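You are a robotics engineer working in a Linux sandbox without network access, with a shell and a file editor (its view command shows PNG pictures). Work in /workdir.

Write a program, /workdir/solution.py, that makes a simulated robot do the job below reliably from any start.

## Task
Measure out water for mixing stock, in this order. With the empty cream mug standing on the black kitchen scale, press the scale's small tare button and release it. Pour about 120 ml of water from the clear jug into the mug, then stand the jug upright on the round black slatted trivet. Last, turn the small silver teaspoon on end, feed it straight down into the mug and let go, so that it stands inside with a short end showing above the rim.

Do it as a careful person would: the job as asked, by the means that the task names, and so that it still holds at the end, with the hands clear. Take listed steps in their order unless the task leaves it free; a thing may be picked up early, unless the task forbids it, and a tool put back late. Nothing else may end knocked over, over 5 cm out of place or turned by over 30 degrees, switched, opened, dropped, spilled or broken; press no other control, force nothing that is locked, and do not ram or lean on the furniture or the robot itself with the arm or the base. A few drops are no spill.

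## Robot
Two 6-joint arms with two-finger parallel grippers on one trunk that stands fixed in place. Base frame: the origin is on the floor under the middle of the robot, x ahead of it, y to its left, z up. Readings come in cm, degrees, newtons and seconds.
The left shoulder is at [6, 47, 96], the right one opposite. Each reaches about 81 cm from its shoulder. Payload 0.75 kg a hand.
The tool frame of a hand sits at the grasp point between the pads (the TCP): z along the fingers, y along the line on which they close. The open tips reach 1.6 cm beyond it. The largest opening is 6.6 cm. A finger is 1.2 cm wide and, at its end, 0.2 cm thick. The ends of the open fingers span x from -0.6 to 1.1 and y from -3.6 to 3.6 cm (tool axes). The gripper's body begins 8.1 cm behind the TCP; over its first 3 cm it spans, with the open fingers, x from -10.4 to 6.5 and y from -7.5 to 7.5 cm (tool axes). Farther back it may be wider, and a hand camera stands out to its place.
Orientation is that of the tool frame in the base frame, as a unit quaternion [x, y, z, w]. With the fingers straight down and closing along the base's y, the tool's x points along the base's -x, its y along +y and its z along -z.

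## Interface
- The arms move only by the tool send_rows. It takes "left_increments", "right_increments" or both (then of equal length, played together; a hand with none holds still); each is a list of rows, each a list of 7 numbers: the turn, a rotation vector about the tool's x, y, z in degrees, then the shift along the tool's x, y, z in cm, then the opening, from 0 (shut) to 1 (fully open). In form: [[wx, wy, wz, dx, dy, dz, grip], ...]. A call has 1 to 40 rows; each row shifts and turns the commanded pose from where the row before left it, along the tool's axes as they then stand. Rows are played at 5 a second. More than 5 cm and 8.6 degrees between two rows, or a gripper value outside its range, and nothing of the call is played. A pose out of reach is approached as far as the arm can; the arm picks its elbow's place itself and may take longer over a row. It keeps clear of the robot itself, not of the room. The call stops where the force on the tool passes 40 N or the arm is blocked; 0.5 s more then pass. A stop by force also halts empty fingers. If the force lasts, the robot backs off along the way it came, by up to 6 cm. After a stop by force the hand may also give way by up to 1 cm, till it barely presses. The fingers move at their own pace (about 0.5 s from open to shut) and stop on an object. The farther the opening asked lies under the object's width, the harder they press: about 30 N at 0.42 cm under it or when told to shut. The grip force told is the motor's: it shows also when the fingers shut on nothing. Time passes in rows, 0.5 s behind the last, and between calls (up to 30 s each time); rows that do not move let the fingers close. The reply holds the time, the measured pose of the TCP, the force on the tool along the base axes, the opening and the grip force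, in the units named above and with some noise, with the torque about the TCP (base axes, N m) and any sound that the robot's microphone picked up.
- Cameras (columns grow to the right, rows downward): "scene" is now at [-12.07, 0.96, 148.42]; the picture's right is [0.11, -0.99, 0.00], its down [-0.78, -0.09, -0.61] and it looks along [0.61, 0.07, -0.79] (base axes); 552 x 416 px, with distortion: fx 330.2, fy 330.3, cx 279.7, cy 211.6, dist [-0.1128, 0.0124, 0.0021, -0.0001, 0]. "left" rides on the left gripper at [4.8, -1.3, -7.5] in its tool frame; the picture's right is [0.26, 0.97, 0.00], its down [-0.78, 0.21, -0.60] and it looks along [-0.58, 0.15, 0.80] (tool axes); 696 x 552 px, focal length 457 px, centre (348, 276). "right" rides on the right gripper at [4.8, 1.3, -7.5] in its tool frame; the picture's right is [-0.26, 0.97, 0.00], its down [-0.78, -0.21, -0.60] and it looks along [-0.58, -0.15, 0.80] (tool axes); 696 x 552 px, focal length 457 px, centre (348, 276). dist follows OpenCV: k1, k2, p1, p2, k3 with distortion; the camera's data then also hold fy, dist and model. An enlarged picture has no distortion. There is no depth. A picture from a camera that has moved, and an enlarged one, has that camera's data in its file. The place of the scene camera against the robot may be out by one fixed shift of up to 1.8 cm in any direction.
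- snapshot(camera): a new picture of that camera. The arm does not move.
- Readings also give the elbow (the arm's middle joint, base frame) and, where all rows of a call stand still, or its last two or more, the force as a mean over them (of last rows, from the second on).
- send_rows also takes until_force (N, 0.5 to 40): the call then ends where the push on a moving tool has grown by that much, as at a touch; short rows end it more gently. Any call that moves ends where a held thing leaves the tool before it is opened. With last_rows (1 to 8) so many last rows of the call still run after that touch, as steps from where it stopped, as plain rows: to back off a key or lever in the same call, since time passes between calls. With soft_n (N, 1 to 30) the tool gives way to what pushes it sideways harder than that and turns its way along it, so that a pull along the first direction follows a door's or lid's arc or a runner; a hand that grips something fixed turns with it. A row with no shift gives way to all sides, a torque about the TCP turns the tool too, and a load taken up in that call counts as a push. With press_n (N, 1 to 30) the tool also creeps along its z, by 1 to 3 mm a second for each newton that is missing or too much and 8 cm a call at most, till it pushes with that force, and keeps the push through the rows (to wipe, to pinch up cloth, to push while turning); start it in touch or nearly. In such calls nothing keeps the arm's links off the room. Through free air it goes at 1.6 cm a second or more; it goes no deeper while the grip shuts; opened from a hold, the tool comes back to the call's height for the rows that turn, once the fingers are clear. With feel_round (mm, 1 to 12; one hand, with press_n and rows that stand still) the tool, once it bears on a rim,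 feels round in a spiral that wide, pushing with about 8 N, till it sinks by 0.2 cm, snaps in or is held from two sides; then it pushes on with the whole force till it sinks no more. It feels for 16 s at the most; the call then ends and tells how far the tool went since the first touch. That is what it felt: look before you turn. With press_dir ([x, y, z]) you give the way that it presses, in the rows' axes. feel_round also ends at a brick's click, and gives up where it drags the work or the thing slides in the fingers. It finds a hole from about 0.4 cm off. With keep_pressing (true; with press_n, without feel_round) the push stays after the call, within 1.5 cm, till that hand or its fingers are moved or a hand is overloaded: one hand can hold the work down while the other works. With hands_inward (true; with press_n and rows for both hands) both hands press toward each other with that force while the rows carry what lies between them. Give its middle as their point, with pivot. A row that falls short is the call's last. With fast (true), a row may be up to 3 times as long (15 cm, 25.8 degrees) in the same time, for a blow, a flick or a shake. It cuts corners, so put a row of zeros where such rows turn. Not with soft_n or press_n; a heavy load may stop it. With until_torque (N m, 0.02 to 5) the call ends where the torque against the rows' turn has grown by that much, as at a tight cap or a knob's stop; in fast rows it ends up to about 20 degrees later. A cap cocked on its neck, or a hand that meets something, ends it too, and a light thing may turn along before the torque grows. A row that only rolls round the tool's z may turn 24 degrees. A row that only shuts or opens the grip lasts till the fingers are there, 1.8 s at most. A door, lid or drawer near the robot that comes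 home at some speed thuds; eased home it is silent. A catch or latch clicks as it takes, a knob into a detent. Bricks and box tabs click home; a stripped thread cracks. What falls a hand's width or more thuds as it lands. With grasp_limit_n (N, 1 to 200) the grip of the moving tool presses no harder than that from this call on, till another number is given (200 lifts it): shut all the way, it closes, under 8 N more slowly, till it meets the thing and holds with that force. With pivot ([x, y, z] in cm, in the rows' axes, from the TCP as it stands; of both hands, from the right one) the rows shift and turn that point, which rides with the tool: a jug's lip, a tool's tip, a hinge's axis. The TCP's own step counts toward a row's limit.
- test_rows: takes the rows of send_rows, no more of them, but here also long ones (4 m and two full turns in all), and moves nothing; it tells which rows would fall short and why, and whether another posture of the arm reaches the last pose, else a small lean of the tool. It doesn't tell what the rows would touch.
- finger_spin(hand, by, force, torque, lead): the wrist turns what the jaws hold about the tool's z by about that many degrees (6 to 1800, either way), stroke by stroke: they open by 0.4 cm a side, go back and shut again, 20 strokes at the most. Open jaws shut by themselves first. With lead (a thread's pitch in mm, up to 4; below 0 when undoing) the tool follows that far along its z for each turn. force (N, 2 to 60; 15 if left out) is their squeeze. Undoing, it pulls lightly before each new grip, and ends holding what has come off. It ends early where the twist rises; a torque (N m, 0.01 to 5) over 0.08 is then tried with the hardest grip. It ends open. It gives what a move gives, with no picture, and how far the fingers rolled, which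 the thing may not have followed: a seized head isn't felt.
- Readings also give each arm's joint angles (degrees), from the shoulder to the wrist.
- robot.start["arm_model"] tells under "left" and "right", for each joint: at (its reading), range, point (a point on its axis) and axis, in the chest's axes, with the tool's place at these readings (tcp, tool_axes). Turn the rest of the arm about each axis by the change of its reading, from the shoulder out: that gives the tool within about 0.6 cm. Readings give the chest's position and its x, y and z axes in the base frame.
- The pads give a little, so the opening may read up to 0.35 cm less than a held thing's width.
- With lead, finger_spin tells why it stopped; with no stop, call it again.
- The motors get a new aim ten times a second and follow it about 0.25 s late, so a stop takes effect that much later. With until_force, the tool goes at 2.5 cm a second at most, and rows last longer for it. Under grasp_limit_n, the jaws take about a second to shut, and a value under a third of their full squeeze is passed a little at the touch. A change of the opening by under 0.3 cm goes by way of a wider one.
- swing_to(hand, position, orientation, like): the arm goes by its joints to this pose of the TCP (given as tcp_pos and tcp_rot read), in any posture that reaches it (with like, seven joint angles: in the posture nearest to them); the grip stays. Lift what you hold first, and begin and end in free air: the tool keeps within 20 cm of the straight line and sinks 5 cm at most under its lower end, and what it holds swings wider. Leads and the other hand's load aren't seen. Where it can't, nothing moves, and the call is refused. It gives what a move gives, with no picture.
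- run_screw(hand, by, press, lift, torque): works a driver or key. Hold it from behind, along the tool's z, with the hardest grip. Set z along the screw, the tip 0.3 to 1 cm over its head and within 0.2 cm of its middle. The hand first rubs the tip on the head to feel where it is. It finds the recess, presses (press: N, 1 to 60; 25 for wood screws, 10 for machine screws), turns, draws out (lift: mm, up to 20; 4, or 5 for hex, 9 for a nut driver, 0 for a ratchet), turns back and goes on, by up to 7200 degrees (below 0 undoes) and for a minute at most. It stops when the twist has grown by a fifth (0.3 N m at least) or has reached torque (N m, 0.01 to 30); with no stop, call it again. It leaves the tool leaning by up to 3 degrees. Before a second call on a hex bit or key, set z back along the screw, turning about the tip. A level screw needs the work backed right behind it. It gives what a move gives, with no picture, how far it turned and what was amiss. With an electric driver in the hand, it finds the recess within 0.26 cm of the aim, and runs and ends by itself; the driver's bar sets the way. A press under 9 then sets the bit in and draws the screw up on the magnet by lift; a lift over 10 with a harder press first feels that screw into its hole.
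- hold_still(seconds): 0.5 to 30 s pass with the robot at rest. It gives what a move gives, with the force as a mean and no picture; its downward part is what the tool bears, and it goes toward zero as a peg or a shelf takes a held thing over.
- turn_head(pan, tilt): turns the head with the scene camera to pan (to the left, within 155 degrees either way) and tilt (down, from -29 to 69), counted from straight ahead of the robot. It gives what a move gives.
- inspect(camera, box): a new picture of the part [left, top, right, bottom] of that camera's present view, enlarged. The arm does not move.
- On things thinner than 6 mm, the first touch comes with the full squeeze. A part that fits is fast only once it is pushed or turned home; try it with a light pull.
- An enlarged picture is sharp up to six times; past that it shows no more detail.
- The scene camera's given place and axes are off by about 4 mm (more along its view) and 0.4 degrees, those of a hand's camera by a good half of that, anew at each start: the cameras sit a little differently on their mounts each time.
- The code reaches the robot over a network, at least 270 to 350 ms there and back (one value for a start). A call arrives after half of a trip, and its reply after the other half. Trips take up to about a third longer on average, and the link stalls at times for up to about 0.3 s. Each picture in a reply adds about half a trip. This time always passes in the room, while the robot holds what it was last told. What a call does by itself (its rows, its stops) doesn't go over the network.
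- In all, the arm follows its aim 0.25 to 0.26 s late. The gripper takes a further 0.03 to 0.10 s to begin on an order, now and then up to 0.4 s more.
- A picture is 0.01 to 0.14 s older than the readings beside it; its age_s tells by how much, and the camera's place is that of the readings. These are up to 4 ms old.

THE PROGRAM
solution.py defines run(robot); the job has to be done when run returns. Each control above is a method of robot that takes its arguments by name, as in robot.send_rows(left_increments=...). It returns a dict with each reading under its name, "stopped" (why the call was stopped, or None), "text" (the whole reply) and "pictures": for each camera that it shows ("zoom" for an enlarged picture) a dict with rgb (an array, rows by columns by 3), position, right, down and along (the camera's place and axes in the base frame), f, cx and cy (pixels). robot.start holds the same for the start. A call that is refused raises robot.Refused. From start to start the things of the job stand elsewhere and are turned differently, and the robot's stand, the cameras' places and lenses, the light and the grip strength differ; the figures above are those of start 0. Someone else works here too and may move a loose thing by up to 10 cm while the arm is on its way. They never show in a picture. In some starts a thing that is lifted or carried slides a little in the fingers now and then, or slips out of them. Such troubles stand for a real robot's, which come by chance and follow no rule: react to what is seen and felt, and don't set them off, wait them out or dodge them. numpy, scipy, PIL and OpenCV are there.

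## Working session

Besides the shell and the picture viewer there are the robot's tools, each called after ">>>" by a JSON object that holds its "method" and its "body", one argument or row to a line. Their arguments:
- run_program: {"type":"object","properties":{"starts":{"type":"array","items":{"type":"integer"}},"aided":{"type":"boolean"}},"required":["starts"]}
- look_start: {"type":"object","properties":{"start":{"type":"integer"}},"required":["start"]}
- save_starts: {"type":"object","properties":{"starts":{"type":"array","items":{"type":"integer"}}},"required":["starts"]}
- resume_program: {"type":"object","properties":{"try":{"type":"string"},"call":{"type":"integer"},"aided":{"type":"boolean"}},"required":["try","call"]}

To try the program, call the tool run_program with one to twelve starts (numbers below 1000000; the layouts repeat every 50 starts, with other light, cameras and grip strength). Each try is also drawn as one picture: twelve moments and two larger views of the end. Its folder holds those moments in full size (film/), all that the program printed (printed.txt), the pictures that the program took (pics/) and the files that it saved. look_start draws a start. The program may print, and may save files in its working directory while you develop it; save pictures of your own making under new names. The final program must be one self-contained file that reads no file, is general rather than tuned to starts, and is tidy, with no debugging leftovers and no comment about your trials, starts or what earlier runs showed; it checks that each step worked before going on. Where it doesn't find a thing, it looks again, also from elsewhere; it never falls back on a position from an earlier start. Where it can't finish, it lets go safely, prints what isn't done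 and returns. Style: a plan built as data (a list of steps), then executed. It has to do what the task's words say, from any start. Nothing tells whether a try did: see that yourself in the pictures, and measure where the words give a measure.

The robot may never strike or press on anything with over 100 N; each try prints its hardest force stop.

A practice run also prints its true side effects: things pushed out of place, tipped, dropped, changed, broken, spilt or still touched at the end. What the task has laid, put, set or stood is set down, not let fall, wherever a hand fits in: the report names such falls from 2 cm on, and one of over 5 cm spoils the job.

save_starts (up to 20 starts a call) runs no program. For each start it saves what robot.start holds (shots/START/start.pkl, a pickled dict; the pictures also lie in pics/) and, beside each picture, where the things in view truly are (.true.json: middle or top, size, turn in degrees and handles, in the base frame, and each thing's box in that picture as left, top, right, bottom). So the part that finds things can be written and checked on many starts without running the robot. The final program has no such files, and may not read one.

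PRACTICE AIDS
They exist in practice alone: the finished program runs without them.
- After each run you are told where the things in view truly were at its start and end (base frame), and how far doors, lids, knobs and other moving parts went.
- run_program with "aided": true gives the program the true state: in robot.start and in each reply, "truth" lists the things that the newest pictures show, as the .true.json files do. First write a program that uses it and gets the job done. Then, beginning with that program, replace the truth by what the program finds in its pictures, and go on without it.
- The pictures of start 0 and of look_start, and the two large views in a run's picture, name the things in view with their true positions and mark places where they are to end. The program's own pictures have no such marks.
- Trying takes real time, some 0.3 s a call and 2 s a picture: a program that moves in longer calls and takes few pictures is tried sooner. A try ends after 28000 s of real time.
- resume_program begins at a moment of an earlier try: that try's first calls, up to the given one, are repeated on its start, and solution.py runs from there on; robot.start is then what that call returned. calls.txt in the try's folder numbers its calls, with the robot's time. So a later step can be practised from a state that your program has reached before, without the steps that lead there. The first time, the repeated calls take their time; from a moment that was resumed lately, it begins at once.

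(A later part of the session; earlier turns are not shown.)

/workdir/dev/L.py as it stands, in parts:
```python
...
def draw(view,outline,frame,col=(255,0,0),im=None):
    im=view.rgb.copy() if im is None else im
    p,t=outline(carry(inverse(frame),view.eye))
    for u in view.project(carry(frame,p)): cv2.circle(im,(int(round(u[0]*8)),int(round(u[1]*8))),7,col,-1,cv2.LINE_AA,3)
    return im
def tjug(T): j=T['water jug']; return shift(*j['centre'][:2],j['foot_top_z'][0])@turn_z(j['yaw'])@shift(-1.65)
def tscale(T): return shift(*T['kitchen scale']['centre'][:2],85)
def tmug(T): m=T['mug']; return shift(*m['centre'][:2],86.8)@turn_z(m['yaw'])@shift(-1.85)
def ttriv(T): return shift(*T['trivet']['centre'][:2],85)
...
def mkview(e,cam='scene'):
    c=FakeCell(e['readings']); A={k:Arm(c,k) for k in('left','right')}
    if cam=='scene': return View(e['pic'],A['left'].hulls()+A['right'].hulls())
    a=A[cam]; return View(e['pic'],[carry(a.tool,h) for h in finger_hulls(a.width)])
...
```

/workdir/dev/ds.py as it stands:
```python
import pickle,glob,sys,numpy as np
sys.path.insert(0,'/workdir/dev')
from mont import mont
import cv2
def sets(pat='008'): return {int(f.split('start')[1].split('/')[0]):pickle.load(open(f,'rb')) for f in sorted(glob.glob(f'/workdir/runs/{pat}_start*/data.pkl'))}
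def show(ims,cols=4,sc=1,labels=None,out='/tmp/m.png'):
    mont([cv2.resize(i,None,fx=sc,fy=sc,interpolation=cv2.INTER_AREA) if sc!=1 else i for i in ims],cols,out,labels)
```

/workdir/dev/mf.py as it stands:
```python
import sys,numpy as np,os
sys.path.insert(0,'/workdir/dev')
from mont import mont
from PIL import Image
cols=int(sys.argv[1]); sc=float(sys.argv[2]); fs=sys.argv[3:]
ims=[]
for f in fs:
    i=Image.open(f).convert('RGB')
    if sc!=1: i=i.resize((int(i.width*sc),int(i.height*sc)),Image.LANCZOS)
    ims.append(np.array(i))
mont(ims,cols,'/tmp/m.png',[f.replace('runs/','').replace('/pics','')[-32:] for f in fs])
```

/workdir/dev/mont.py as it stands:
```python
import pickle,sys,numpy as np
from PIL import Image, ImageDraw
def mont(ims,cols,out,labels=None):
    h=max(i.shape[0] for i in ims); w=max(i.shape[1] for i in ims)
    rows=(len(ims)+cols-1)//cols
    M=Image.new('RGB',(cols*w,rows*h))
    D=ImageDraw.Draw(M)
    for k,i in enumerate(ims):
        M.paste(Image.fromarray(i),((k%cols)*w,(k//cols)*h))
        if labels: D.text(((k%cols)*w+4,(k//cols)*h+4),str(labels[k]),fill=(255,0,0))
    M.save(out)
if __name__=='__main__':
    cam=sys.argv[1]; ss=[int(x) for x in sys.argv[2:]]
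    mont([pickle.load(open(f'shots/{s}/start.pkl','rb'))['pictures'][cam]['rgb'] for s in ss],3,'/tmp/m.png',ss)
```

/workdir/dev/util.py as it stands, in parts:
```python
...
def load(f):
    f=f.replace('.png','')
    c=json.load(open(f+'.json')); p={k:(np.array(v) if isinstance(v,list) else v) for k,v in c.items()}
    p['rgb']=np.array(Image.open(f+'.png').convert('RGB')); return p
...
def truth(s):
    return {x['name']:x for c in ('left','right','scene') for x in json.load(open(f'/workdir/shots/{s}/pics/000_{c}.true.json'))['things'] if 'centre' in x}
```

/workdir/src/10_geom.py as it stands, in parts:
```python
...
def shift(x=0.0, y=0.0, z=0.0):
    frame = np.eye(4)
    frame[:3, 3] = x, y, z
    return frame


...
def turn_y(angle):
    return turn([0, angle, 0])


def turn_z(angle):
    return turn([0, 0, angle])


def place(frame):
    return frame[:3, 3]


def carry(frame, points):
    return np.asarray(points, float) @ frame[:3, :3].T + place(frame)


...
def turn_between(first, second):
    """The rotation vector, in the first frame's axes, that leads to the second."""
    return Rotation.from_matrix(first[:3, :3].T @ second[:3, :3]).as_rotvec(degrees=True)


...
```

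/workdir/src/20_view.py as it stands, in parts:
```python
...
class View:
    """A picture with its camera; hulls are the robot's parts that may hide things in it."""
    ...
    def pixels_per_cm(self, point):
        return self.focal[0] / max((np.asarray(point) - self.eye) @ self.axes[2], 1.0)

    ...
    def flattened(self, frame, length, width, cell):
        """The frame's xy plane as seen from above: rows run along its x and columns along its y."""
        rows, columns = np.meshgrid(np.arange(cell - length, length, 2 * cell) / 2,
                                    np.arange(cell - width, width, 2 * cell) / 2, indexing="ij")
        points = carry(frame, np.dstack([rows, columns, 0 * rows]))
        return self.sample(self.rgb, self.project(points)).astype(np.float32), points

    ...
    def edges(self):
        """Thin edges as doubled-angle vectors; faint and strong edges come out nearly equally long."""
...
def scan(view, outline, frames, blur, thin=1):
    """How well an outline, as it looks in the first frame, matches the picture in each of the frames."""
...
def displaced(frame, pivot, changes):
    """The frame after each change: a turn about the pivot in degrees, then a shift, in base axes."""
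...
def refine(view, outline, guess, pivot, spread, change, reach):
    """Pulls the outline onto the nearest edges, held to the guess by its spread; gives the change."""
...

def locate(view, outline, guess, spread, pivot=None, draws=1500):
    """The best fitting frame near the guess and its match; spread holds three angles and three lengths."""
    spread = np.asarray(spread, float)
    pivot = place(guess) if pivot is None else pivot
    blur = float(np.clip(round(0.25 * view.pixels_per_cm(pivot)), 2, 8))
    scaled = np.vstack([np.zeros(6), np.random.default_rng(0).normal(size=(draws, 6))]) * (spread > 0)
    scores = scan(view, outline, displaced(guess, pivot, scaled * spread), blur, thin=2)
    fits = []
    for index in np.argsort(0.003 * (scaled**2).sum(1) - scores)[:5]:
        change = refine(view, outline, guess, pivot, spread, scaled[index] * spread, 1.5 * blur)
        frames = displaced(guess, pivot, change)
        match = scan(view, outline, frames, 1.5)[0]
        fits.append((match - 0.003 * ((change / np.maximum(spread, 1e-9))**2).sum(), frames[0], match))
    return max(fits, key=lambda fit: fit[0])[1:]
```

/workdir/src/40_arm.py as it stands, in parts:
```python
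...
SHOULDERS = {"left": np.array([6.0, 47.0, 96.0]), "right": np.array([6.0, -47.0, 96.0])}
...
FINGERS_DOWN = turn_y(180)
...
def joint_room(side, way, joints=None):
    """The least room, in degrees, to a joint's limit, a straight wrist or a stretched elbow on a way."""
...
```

```bash
cd /workdir && ls runs/007_start9/pics/*.png | tr '\n' ' ' | sed 's#runs/007_start9/pics/##g'; python3 dev/mf.py 4 0.85 runs/007_start9/pics/0{22,27,37,41,46,61,76,96}_*.png
```

```text
000_left.png 000_right.png 000_scene.png 006_right.png 007_scene.png 008_zoom.png 011_right.png 012_zoom.png 016_right.png 017_scene.png 018_zoom.png 020_scene.png 021_right.png 022_zoom.png 024_scene.png 026_scene.png 027_zoom.png 030_scene.png 031_scene.png 033_scene.png 036_scene.png 037_zoom.png 039_zoom.png 040_scene.png 041_zoom.png 042_zoom.png 044_zoom.png 045_scene.png 046_zoom.png 047_zoom.png 049_zoom.png 050_scene.png 051_zoom.png 052_zoom.png 054_zoom.png 055_scene.png 056_zoom.png 057_zoom.png 059_zoom.png 060_scene.png 061_zoom.png 062_zoom.png 064_zoom.png 065_scene.png 066_zoom.png 067_zoom.png 069_zoom.png 070_scene.png 071_zoom.png 072_zoom.png 074_zoom.png 075_scene.png 076_zoom.png 077_zoom.png 079_zoom.png 080_scene.png 081_zoom.png 082_zoom.png 084_zoom.png 085_scene.png 086_zoom.png 087_zoom.png 089_zoom.png 090_scene.png 091_zoom.png 092_zoom.png 094_zoom.png 095_scene.png 096_zoom.png 097_zoom.png 099_zoom.png 100_scene.png 101_zoom.png 102_zoom.png 104_zoom.png 105_scene.png 106_zoom.png 107_zoom.png 110_scene.png 111_zoom.png 113_scene.png 115_scene.png 117_scene.png 119_scene.png 121_scene.png 
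```

View /tmp/m.png

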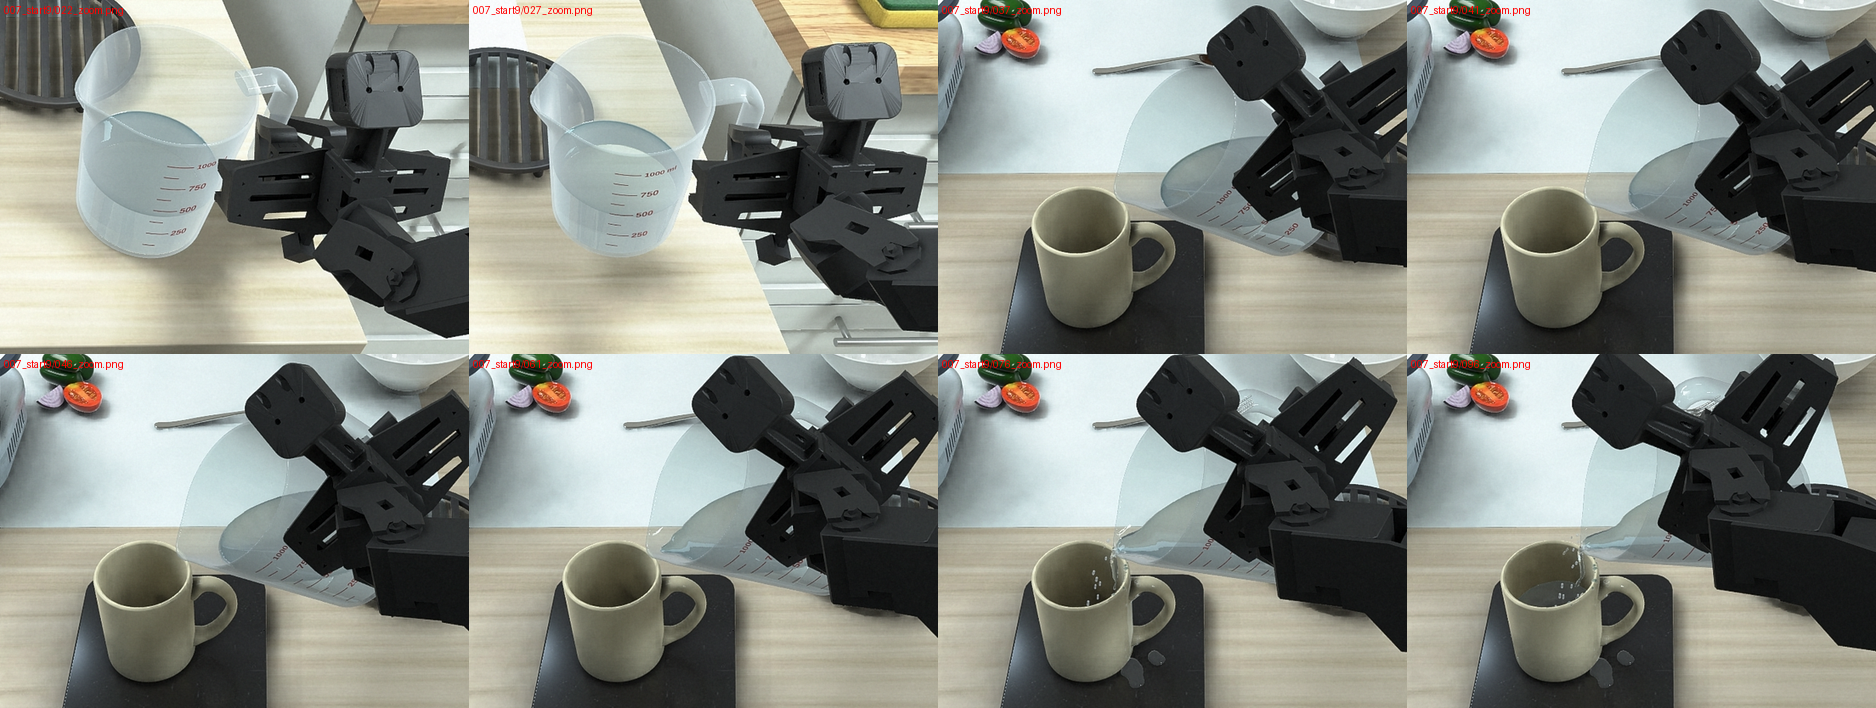

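```bash
cd /workdir && python3 - <<'E'
s=open('src/20_view.py').read()
a=s.index('def locate')
s=s[:a]+'''def locate(view, outline, guess, spread, pivot=None):
    """The best fitting frame near the guess and its match; spread holds three angles and three lengths."""
    spread = np.asarray(spread, float)
    pivot = place(guess) if pivot is None else pivot
    random, seeds, fits = np.random.default_rng(0), np.zeros((1, 6)), []
    blur = float(np.clip(0.4 * view.pixels_per_cm(place(guess)), 4, 12))
    for width in (1.2, 0.45, 0.2):
        scaled = random.choice(seeds, 3000) + width * random.normal(size=(3000, 6)) * (spread > 0)
        scores = scan(view, outline, displaced(guess, pivot, scaled * spread), round(blur), thin=2)
        seeds = scaled[np.argsort(0.003 * (scaled**2).sum(1) - scores)[:80]]
        for seed in seeds[:4]:
            change = refine(view, outline, guess, pivot, spread, seed * spread, 1.5 * blur)
            frames = displaced(guess, pivot, change)
            match = scan(view, outline, frames, 1.5)[0]
            fits.append((match - 0.003 * ((change / np.maximum(spread, 1e-9))**2).sum(), frames[0], match))
        blur /= 1.5
    return max(fits, key=lambda fit: fit[0])[1:]
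'''
open('src/20_view.py','w').write(s)
E
cat > /tmp/a.py <<'E'
exec(open('/workdir/dev/L.py').read())
D=sets(); rng=np.random.default_rng(1)
for key,cam,ol,tf,piv in (('side11','right',jug_outline,tjug,[9.6,0,9]),('side7','right',jug_outline,tjug,[9.6,0,9]),('pinch6','right',jug_outline,tjug,[8.8,0,13]),('button7','left',panel_outline,tscale,place(BUTTON)),('spoon10','left',spoon_outline,tspoon,[-4.5,0,0])):
    t0=time.time();n=0
    for s,d in D.items():
        if key not in d: continue
        v=mkview(d[key],cam); T=tf(d[key]['T']); out=[];ms=[]
        for k in range(5):
            G=shift(*(rng.normal(size=3)*[1,0.6,0.3]))@T@turn_z(rng.normal()*2)
            F,m=locate(v,ol,G,[2.5,2.5,3.5,1.3,1.3,0.8],carry(G,piv)); out.append(carry(F,piv)-carry(T,piv)); ms.append(m); n+=1
        out=np.array(out); b=out[np.argmax(ms)]
        print(key,s,np.array(ms),b,np.linalg.norm(out-b,axis=1))
    print((time.time()-t0)/n)
E
python3 /tmp/a.py
```

```text
side11 1 [0.53 0.59 0.59 0.57 0.56] [ 0.86 -0.26  0.5 ] [0.26 0.   0.04 0.15 0.12]
side11 10 [0.55 0.41 0.52 0.54 0.51] [ 1.8  -0.72  1.07] [0.   2.2  0.45 0.84 0.97]
side11 20 [0.48 0.52 0.53 0.53 0.54] [ 1.16 -0.38  1.05] [0.63 0.23 0.06 0.1  0.  ]
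side11 29 [0.3  0.45 0.32 0.43 0.37] [0.46 2.53 1.57] [0.6  0.   0.76 0.18 0.38]
side11 38 [0.59 0.63 0.64 0.56 0.63] [0.86 0.42 0.34] [0.37 0.02 0.   0.71 0.07]
side11 5 [0.48 0.46 0.45 0.41 0.41] [-0.89  0.8  -1.17] [0.   0.17 0.21 1.   1.  ]
side11 8 [0.49 0.49 0.47 0.45 0.45] [3.07 0.47 1.08] [1.66 0.   2.98 3.21 3.21]
0.4822451727730887
side7 1 [0.58 0.58 0.57 0.58 0.59] [ 0.59 -0.29  0.55] [0.03 0.16 0.05 0.16 0.  ]
side7 10 [0.65 0.64 0.64 0.64 0.64] [ 1.67 -0.54  1.02] [0.   0.03 0.09 0.01 0.  ]
side7 20 [0.55 0.56 0.56 0.56 0.56] [ 0.99 -0.3   1.03] [0.26 0.02 0.   0.15 0.08]
side7 29 [0.42 0.39 0.28 0.35 0.38] [1.51 2.11 1.53] [0.   1.17 1.73 0.58 1.39]
side7 38 [0.57 0.58 0.57 0.57 0.5 ] [0.73 0.48 0.32] [0.05 0.   0.04 0.04 0.62]
side7 5 [0.42 0.41 0.45 0.44 0.44] [-0.81  0.45 -0.85] [0.14 0.54 0.   0.04 0.02]
side7 8 [0.42 0.44 0.43 0.39 0.45] [0.71 1.23 0.74] [0.3  0.59 0.17 1.41 0.  ]
0.4779623508453369
pinch6 1 [0.71 0.71 0.71 0.71 0.71] [ 0.   -0.49  0.41] [0.17 0.01 0.   0.17 0.01]
pinch6 10 [0.75 0.75 0.75 0.75 0.75] [-0.11 -0.7   0.04] [0. 0. 0. 0. 0.]
pinch6 11 [0.51 0.51 0.49 0.5  0.5 ] [-0.34  0.31  0.52] [0.   0.   0.17 0.09 0.15]
pinch6 14 [0.71 0.7  0.7  0.7  0.7 ] [-0.01  0.79  0.28] [0.   0.13 0.12 0.13 0.13]
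pinch6 20 [0.71 0.71 0.71 0.71 0.71] [ 0.11 -0.68  0.67] [0.   0.   0.   0.01 0.01]
pinch6 26 [0.79 0.8  0.8  0.8  0.79] [ 0.38 -0.65  0.42] [0. 0. 0. 0. 0.]
pinch6 29 [0.76 0.75 0.76 0.76 0.76] [ 1.31 -0.75  0.31] [0.   0.03 0.01 0.01 0.01]
pinch6 38 [0.78 0.78 0.78 0.78 0.78] [ 0.3  -0.68 -0.03] [0. 0. 0. 0. 0.]
pinch6 5 [0.77 0.77 0.77 0.77 0.77] [-0.18  0.47  0.63] [0.   0.02 0.01 0.01 0.  ]
pinch6 7 [0.76 0.76 0.75 0.76 0.76] [ 0.27 -0.3   0.74] [0.   0.   0.01 0.   0.  ]
pinch6 8 [0.77 0.76 0.78 0.78 0.78] [ 0.36 -0.32  0.1 ] [0.02 0.06 0.01 0.01 0.  ]
0.3517746535214511
button7 1 [0.71 0.71 0.71 0.71 0.71] [ 0.06  1.36 -0.63] [0.   0.   0.   0.01 0.  ]
button7 10 [0.62 0.62 0.62 0.62 0.62] [-0.17  0.25 -0.12] [0.   0.01 0.02 0.02 0.02]
button7 11 [0.61 0.61 0.61 0.61 0.61] [ 0.23 -0.86  0.29] [0.01 0.   0.01 0.   0.01]
button7 14 [0.63 0.63 0.63 0.63 0.63] [-0.23  0.12 -0.12] [0.   0.01 0.   0.01 0.  ]
button7 20 [0.8 0.8 0.8 0.8 0.8] [-0.57  0.27 -0.23] [0.02 0.01 0.   0.01 0.01]
button7 26 [0.59 0.6  0.59 0.6  0.6 ] [ 0.04  0.22 -0.04] [0.05 0.01 0.05 0.03 0.  ]
button7 29 [0.75 0.75 0.75 0.75 0.75] [-0.33 -0.36  0.04] [0.01 0.01 0.01 0.   0.  ]
button7 38 [0.79 0.79 0.79 0.79 0.79] [-0.22  0.52 -0.14] [0.   0.   0.01 0.01 0.01]
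button7 5 [0.66 0.66 0.66 0.66 0.66] [ 0.79  0.97 -0.44] [0.02 0.04 0.   0.03 0.02]
button7 7 [0.7 0.7 0.7 0.7 0.7] [1.25 1.51 0.01] [0.   0.   0.   0.   0.01]
button7 8 [0.83 0.84 0.84 0.84 0.84] [-1.3  -0.42 -0.01] [0.02 0.   0.   0.01 0.  ]
0.35864869464527477
spoon10 1 [0.64 0.64 0.63 0.63 0.63] [-0.75  0.65 -0.67] [0.   0.05 0.23 0.15 0.05]
spoon10 10 [0.76 0.63 0.79 0.64 0.78] [ 0.   -0.25 -0.51] [0.03 1.46 0.   1.44 0.16]
spoon10 11 [0.64 0.64 0.64 0.64 0.64] [ 0.75 -0.   -0.03] [0.   0.08 0.13 0.17 0.15]
spoon10 14 [0.67 0.69 0.68 0.64 0.64] [-0.2  -0.58 -0.54] [0.26 0.   0.08 0.82 0.73]
spoon10 20 [0.75 0.74 0.75 0.74 0.74] [-0.31 -0.44 -0.73] [0.   0.21 0.08 0.25 0.2 ]
spoon10 26 [0.65 0.65 0.65 0.64 0.65] [ 0.04  0.35 -0.01] [0.   0.07 0.34 0.07 0.09]
spoon10 29 [0.73 0.71 0.7  0.72 0.71] [-0.16 -0.27 -0.33] [0.   0.14 0.38 0.01 0.17]
spoon10 38 [0.66 0.69 0.69 0.68 0.69] [0.18 0.1  0.01] [0.45 0.   0.11 0.16 0.05]
spoon10 5 [0.67 0.65 0.67 0.6  0.62] [-0.1   0.68  0.08] [0.07 0.06 0.   0.73 1.07]
spoon10 7 [0.67 0.67 0.67 0.67 0.68] [-0.64  0.28 -0.42] [0.14 0.43 0.43 0.45 0.  ]
spoon10 8 [0.64 0.65 0.64 0.64 0.63] [-0.77 -1.04 -0.21] [0.18 0.   0.1  0.07 0.12]
0.19254107041792437
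```

```bash
cd /workdir && cat > /tmp/a.py <<'E'
exec(open('/workdir/dev/L.py').read())
D=sets(); ims=[]
for s,key in ((10,'side7'),(38,'side7'),(20,'side7'),(29,'side7')):
    d=D[s]; v=mkview(d[key],'right'); T=tjug(d[key]['T']); piv=[9.6,0,9]
    F,m=locate(v,jug_outline,T,[2.5,2.5,3.5,1.3,1.3,0.8],carry(T,piv)); print(m,carry(F,piv)-carry(T,piv),turn_between(T,F))
    im=draw(v,jug_outline,F)[0:420,230:696]; ims.append(im)
    e=np.hypot(*v.edges.transpose(2,0,1)); ims.append(draw(v,jug_outline,F,im=np.dstack([e*255]*3).astype(np.uint8))[0:420,230:696])
show(ims,4,1)
E
python3 /tmp/a.py
```

```text
0.6461256674590021 [ 1.62 -0.54  1.02] [-0.66 -2.73 -0.71]
0.5738930326257986 [0.71 0.47 0.33] [-0.47 -2.46  1.82]
0.5611705749942435 [ 0.94 -0.3   1.04] [-0.79  0.48  0.15]
0.37735074307239486 [0.21 2.34 1.29] [ 0.41 -2.47  4.16]
```

View /tmp/m.png

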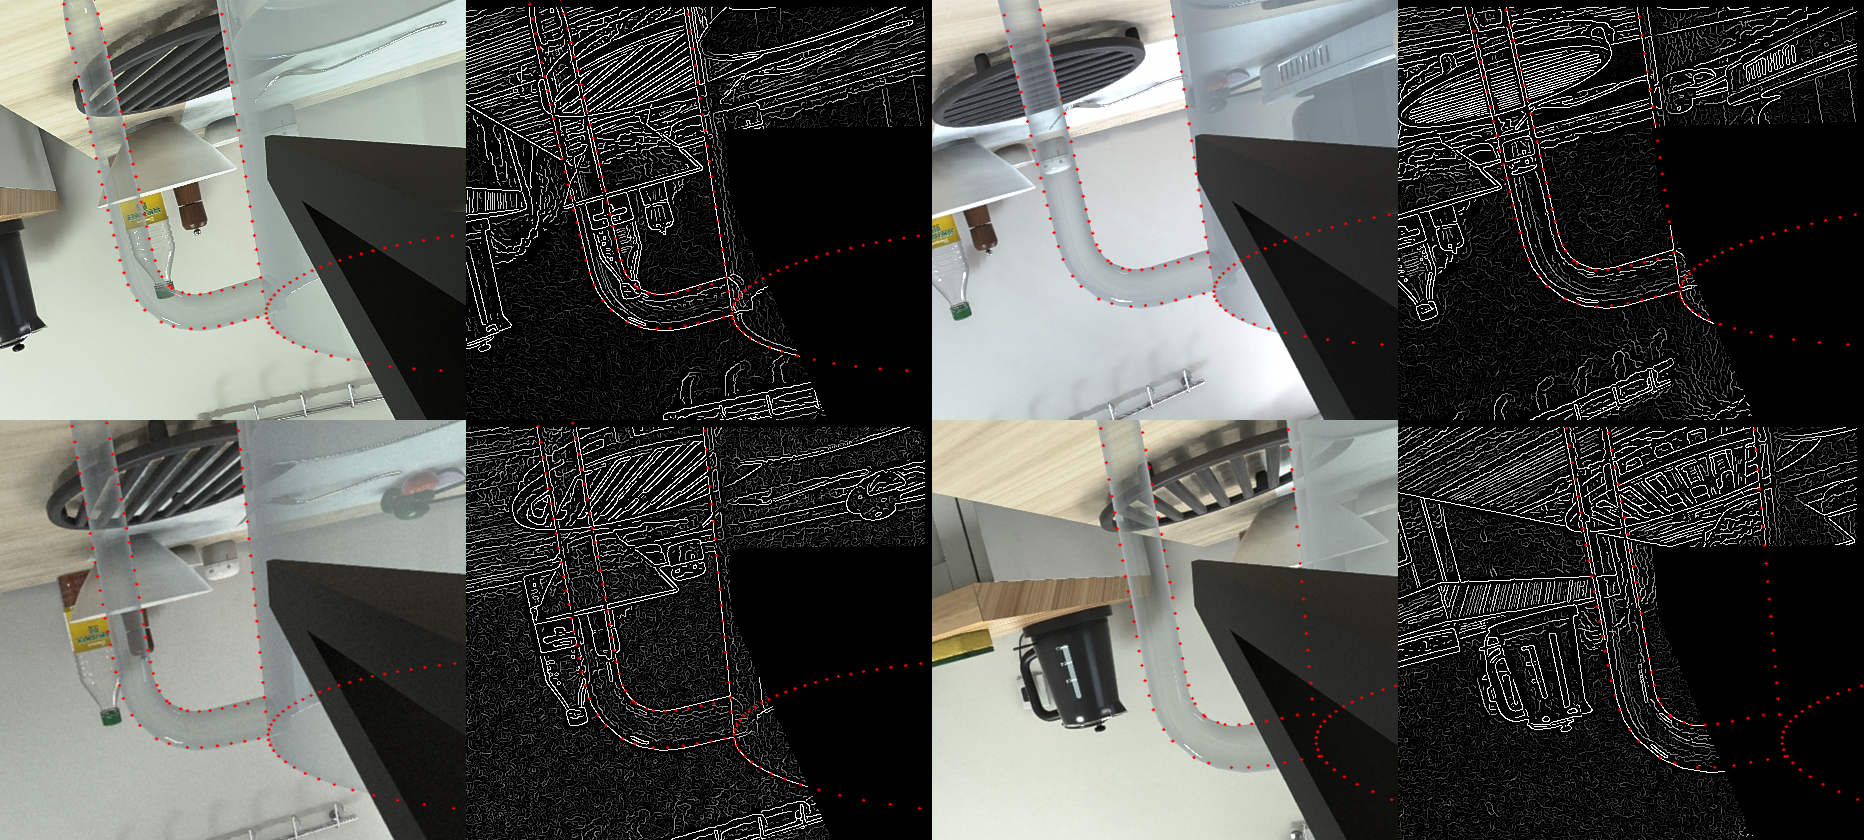

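```bash
cd /workdir && cat > /tmp/a.py <<'E'
exec(open('/workdir/dev/L.py').read())
from util import load,truth
T=truth(9); S=tscale(T); ims=[]
vals={39:300,67:303,69:310,72:323,74:332,77:346,79:362,82:373,84:390,87:407,89:421,92:436,94:451,97:467,99:480,102:492,104:506,107:518,111:533}
G={}
for k,val in vals.items():
    v=View(load(f'runs/007_start9/pics/{k:03d}_zoom')); 
    F,m=locate(v,display_outline,S,[0,0,2,1.2,1,1],carry(S,place(DISPLAY)))
    im,_=v.flattened(F@DISPLAY@turn_z(180),2.4,6.0,0.025); ims.append(im.astype(np.uint8)); G[k]=(val,im)
print(m,v.pixels_per_cm(place(S)))
for s,d in list(sets().items())[:5]:
    v=View(d['scale']['pic']); S=tscale(d['scale']['T']); F,m=locate(v,scale_outline,S,[0,0,2,1.2,1,1]); im,_=v.flattened(F@DISPLAY@turn_z(180),2.4,6.0,0.025); ims.append(im.astype(np.uint8))
show(ims,6,1)
pickle.dump(G,open('/tmp/G.pkl','wb'))
E
python3 /tmp/a.py; fc-list | head -20; python3 -c "import matplotlib; print(matplotlib.__file__)"
```

```text
0.9034844042489845 43.464760088732bash: fc-list: command not found
Traceback (most recent call last):
  File "<string>", line 1, in <module>
    import matplotlib; print(matplotlib.__file__)
    ^^^^^^^^^^^^^^^^^
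ModuleNotFoundError: No module named 'matplotlib'
```

View /tmp/m.png

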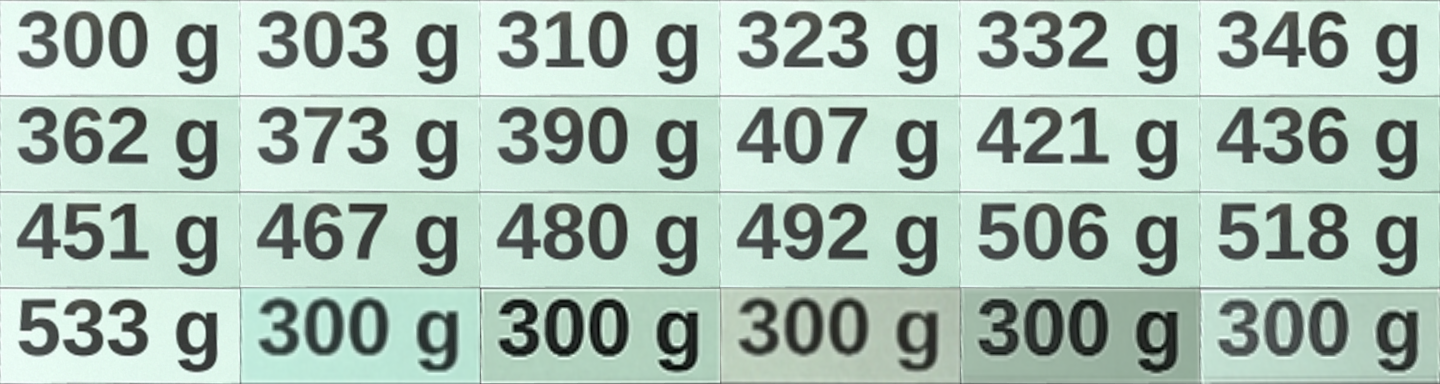

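```bash
cd /workdir && cat > /tmp/a.py <<'E'
exec(open('/workdir/dev/L.py').read())
G=pickle.load(open('/tmp/G.pkl','rb')); acc={}
for k,(val,im) in G.items():
    g=cv2.resize(im,None,fx=0.625,fy=0.625,interpolation=cv2.INTER_AREA).mean(2)[2:-2,2:-2]
    paper=cv2.morphologyEx(g,cv2.MORPH_CLOSE,np.ones((21,21))); ink=1-g/paper; ink/=np.percentile(ink,95)
    n,lab,st,_=cv2.connectedComponentsWithStats((ink>0.5).astype(np.uint8))
    bs=sorted([tuple(b) for b in st[1:] if b[4]>25])
    for ch,(x,y,w,h,a) in zip(str(val)+'g',bs): acc.setdefault(ch,[]).append(cv2.resize(ink[y:y+h,x:x+w].clip(0,1),(6,9),interpolation=cv2.INTER_AREA))
T={c:np.mean(v,0) for c,v in acc.items()}
for c in sorted(T): print(f'    "{c}": "'+' '.join(''.join(str(int(round(9*x))) for x in r) for r in T[c])+'",')
for c in sorted(T): print(c,sorted([(round(np.corrcoef(T[c].ravel(),T[d].ravel())[0,1],2),d) for d in T])[-2], min(np.corrcoef(T[c].ravel(),x.ravel())[0,1] for x in acc[c]).round(2))
from util import truth
def hold(p): return shift(9.75,0,9)@turn_z(90)@turn_y(p-90)@FINGERS_DOWN@shift(z=1.7)
TT=[truth(s) for s in range(40)]
for p in (20,25,30):
    print('pitch',p)
    for yaw in (-60,-70,-80,-90,-100,-110,-120,-130,-145):
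        pick=[];pour=[];tr=[]
        for T in TT:
            J=shift(*place(tjug(T)))@turn_z(yaw); g=J@hold(p)
            pick.append(joint_room('right',[shift(z=12)@g@shift(z=-12),g@shift(z=-12),g,shift(z=6)@g]))
            M=shift(*place(tmug(T)))@turn_z(yaw)
            pour.append(joint_room('right',[M@shift(b,0,9.5+h)@turn_y(-t)@shift(*-JUG_LIP)@hold(p) for b,h,t in((14,7,0),(0,8,35),(0,3.5,55),(0,3,72))]))
            g=shift(z=1.8)@ttriv(T)@turn_z(yaw)@hold(p)
            tr.append(joint_room('right',[shift(z=5)@g,g,g@shift(z=-9)]))
        print(yaw,'pick',np.percentile(pick,[0,20,50]).round(),'pour',np.percentile(pour,[0,20,50]).round(),'trivet',np.percentile(tr,[0,20,50]).round())
for az in (-130,-115,-100,-85,-70,-55,-40,-25,-10,5,20):
    r=[]
    for lam in (0,20):
      for flip in (0,180):
        q=[joint_room('left',[shift(*place(tmug(T)))@turn_z(az)@shift(0,0,h)@turn_y(90+lam)@turn_z(flip)@shift(z=-1.3) for h in(25,13)]) for T in TT]; r.append(np.percentile(q,[0,50]).round())
    print('spoon az',az,r)
E
python3 /tmp/a.py
```

```text
    "0": "158851 495584 781077 870078 870069 870078 781077 495495 168961",
    "1": "047700 688800 517800 007800 007810 007810 007810 337833 788888",
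    "2": "168861 695596 550088 000396 003882 038720 387100 795444 888888",
    "3": "168861 685586 440087 002485 007861 002387 440068 784488 278872",
    "4": "001771 005881 028681 065581 371581 752582 888888 111582 000471",
    "5": "578884 683332 671100 686761 785685 110178 320078 783585 278861",
    "6": "048861 396586 781021 874651 886696 881079 781069 495387 168972",
    "7": "788888 455488 000393 001870 004930 018700 039500 059300 058200",
    "8": "268861 683485 871186 484583 288871 771286 860078 782387 279972",
    "9": "167750 684584 870187 870178 685588 167678 121187 684594 278850",
    "g": "278667 693398 870078 870078 781188 398788 033278 483386 158851",
0 (np.float64(0.71), '9') 1.0
1 (np.float64(0.3), '2') 1.0
2 (np.float64(0.55), '3') 1.0
3 (np.float64(0.69), '8') 0.99
4 (np.float64(0.13), '8') 1.0
5 (np.float64(0.69), '6') 1.0
6 (np.float64(0.72), '8') 1.0
7 (np.float64(0.46), '2') 1.0
8 (np.float64(0.72), '6') 1.0
9 (np.float64(0.83), 'g') 0.99
g (np.float64(0.83), '9') 0.98
pitch 20
-60 pick [-5. -2.  3.] pour [-173. -160. -153.] trivet [-5.  4. 10.]
-70 pick [-5.  3.  9.] pour [-151.    4.   12.] trivet [-5. -2.  1.]
-80 pick [ 0. 11. 17.] pour [-4. 16. 23.] trivet [-5.  2.  9.]
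-90 pick [-11.  18.  24.] pour [-4. 11. 21.] trivet [ 8. 13. 21.]
-100 pick [ 3. 19. 28.] pour [-4. -4. 15.] trivet [18. 25. 31.]
-110 pick [ 6. 17. 23.] pour [-4. -4.  3.] trivet [13. 34. 39.]
-120 pick [ 2. 11. 15.] pour [-4. -4. -4.] trivet [-1. 32. 39.]
-130 pick [-4.  4.  8.] pour [-13. -11.  -7.] trivet [-4. 28. 35.]
-145 pick [-15.  -9.  -4.] pour [-27. -25. -21.] trivet [-4. 11. 23.]
pitch 25
-60 pick [-5. -1.  6.] pour [-179. -163. -156.] trivet [-5.  1.  7.]
-70 pick [-5.  7. 12.] pour [-155.    6.   10.] trivet [-6. -4. -2.]
-80 pick [ 2. 15. 20.] pour [-4. 13. 17.] trivet [-6. -2.  5.]
-90 pick [ 3. 21. 26.] pour [-4.  3. 17.] trivet [ 6. 10. 17.]
-100 pick [ 8. 20. 30.] pour [-4. -4. 10.] trivet [16. 22. 29.]
-110 pick [ 8. 19. 24.] pour [-4. -4. -4.] trivet [11. 32. 37.]
-120 pick [ 3. 12. 16.] pour [-8. -5. -4.] trivet [-4. 32. 39.]
-130 pick [-2.  5.  9.] pour [-16. -14. -11.] trivet [-4. 27. 35.]
-145 pick [-14.  -8.  -3.] pour [-31. -28. -25.] trivet [-4. 11. 24.]
pitch 30
-60 pick [-6. -2.  1.] pour [-167. -120.   -3.] trivet [-2.  2.  6.]
-70 pick [-4.  1.  8.] pour [-158.   -0.    3.] trivet [-7. -5. -2.]
-80 pick [-2. 13. 20.] pour [-4.  6. 12.] trivet [-6. -3.  3.]
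-90 pick [ 3. 23. 28.] pour [-4. -4. 13.] trivet [ 5.  9. 16.]
-100 pick [11. 22. 32.] pour [-4. -4. -1.] trivet [14. 20. 27.]
-110 pick [ 9. 20. 26.] pour [-4. -4. -4.] trivet [ 9. 30. 34.]
-120 pick [ 5. 13. 17.] pour [-12.  -9.  -5.] trivet [-4. 31. 38.]
-130 pick [-1.  6. 10.] pour [-20. -18. -14.] trivet [-4. 26. 34.]
-145 pick [-12.  -7.  -1.] pour [-34. -32. -28.] trivet [-4. 10. 24.]
spoon az -130 [array([-4., 18.]), array([-4., 18.]), array([-4., 12.]), array([-4., 12.])]
spoon az -115 [array([15., 29.]), array([15., 29.]), array([ 6., 24.]), array([ 6., 24.])]
spoon az -100 [array([27., 37.]), array([27., 37.]), array([21., 32.]), array([21., 32.])]
spoon az -85 [array([24., 33.]), array([35., 43.]), array([29., 35.]), array([29., 35.])]
spoon az -70 [array([ 8., 19.]), array([16., 31.]), array([ 9., 22.]), array([ 9., 22.])]
spoon az -55 [array([-5.,  1.]), array([-5.,  5.]), array([-5.,  2.]), array([-5.,  2.])]
spoon az -40 [array([-3.,  9.]), array([-1., 18.]), array([-1., 10.]), array([-1., 10.])]
spoon az -25 [array([14., 25.]), array([29., 39.]), array([18., 30.]), array([18., 30.])]
spoon az -10 [array([26., 35.]), array([29., 42.]), array([23., 37.]), array([23., 37.])]
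spoon az 5 [array([19., 35.]), array([19., 35.]), array([12., 30.]), array([12., 30.])]
spoon az 20 [array([-4., 26.]), array([-4., 26.]), array([-4., 21.]), array([-4., 21.])]
```

```bash
cd /workdir && cat > /tmp/a.py <<'E'
exec(open('/workdir/dev/L.py').read())
from util import truth
def hold(p): return shift(9.75,0,9)@turn_z(90)@turn_y(p-90)@FINGERS_DOWN@shift(z=1.7)
TT=[truth(s) for s in range(40)]
for p in (10,15,20,25):
    out=[]
    for s,T in enumerate(TT):
        best=[]
        for yaw in np.arange(-50,-105,-2.5):
            M=shift(*place(tmug(T)))@turn_z(yaw)
            way=[M@shift(b,0,9.5+h)@turn_y(-t)@shift(*-JUG_LIP)@hold(p) for b,h,t in((14,7,0),(8,9,18),(0.3,8,35),(0.3,3.5,55),(0.3,3,66))]
            best.append((round(joint_room('right',way),1),yaw,round(float(np.linalg.norm(carry(way[-1],[0,0,-20])-SHOULDERS['right'])),1),s,tuple(place(tmug(T))[:2].round().tolist())))
        out.append(max(best))
    print(p,[tuple(map(float,o[:4]))+o[4] for o in sorted(out)[:6]], np.median([o[0] for o in out]))
E
python3 /tmp/a.py
```

```text
10 [(20.7, -70.0, 55.0, 20.0, 41.0, 16.0), (22.3, -75.0, 54.3, 6.0, 46.0, 12.0), (23.4, -77.5, 53.7, 30.0, 46.0, 10.0), (23.8, -80.0, 53.6, 5.0, 46.0, 10.0), (24.5, -80.0, 53.3, 38.0, 46.0, 10.0), (24.5, -75.0, 53.2, 15.0, 41.0, 13.0)] 28.95
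15 [(18.2, -65.0, 55.9, 20.0, 41.0, 16.0), (19.8, -72.5, 55.4, 6.0, 46.0, 12.0), (21.3, -72.5, 54.5, 30.0, 46.0, 10.0), (22.2, -75.0, 54.4, 5.0, 46.0, 10.0), (22.9, -75.0, 54.1, 38.0, 46.0, 10.0), (22.9, -70.0, 54.0, 15.0, 41.0, 13.0)] 29.25
20 [(14.1, -67.5, 57.6, 20.0, 41.0, 16.0), (15.3, -75.0, 57.2, 6.0, 46.0, 12.0), (17.8, -75.0, 56.3, 30.0, 46.0, 10.0), (17.9, -77.5, 56.2, 5.0, 46.0, 10.0), (18.8, -77.5, 55.9, 38.0, 46.0, 10.0), (18.8, -72.5, 55.9, 15.0, 41.0, 13.0)] 28.1
25 [(8.7, -67.5, 59.1, 20.0, 41.0, 16.0), (10.3, -75.0, 58.7, 6.0, 46.0, 12.0), (12.9, -75.0, 57.8, 30.0, 46.0, 10.0), (13.6, -77.5, 57.7, 5.0, 46.0, 10.0), (14.6, -77.5, 57.4, 38.0, 46.0, 10.0), (14.7, -72.5, 57.4, 15.0, 41.0, 13.0)] 24.55
```

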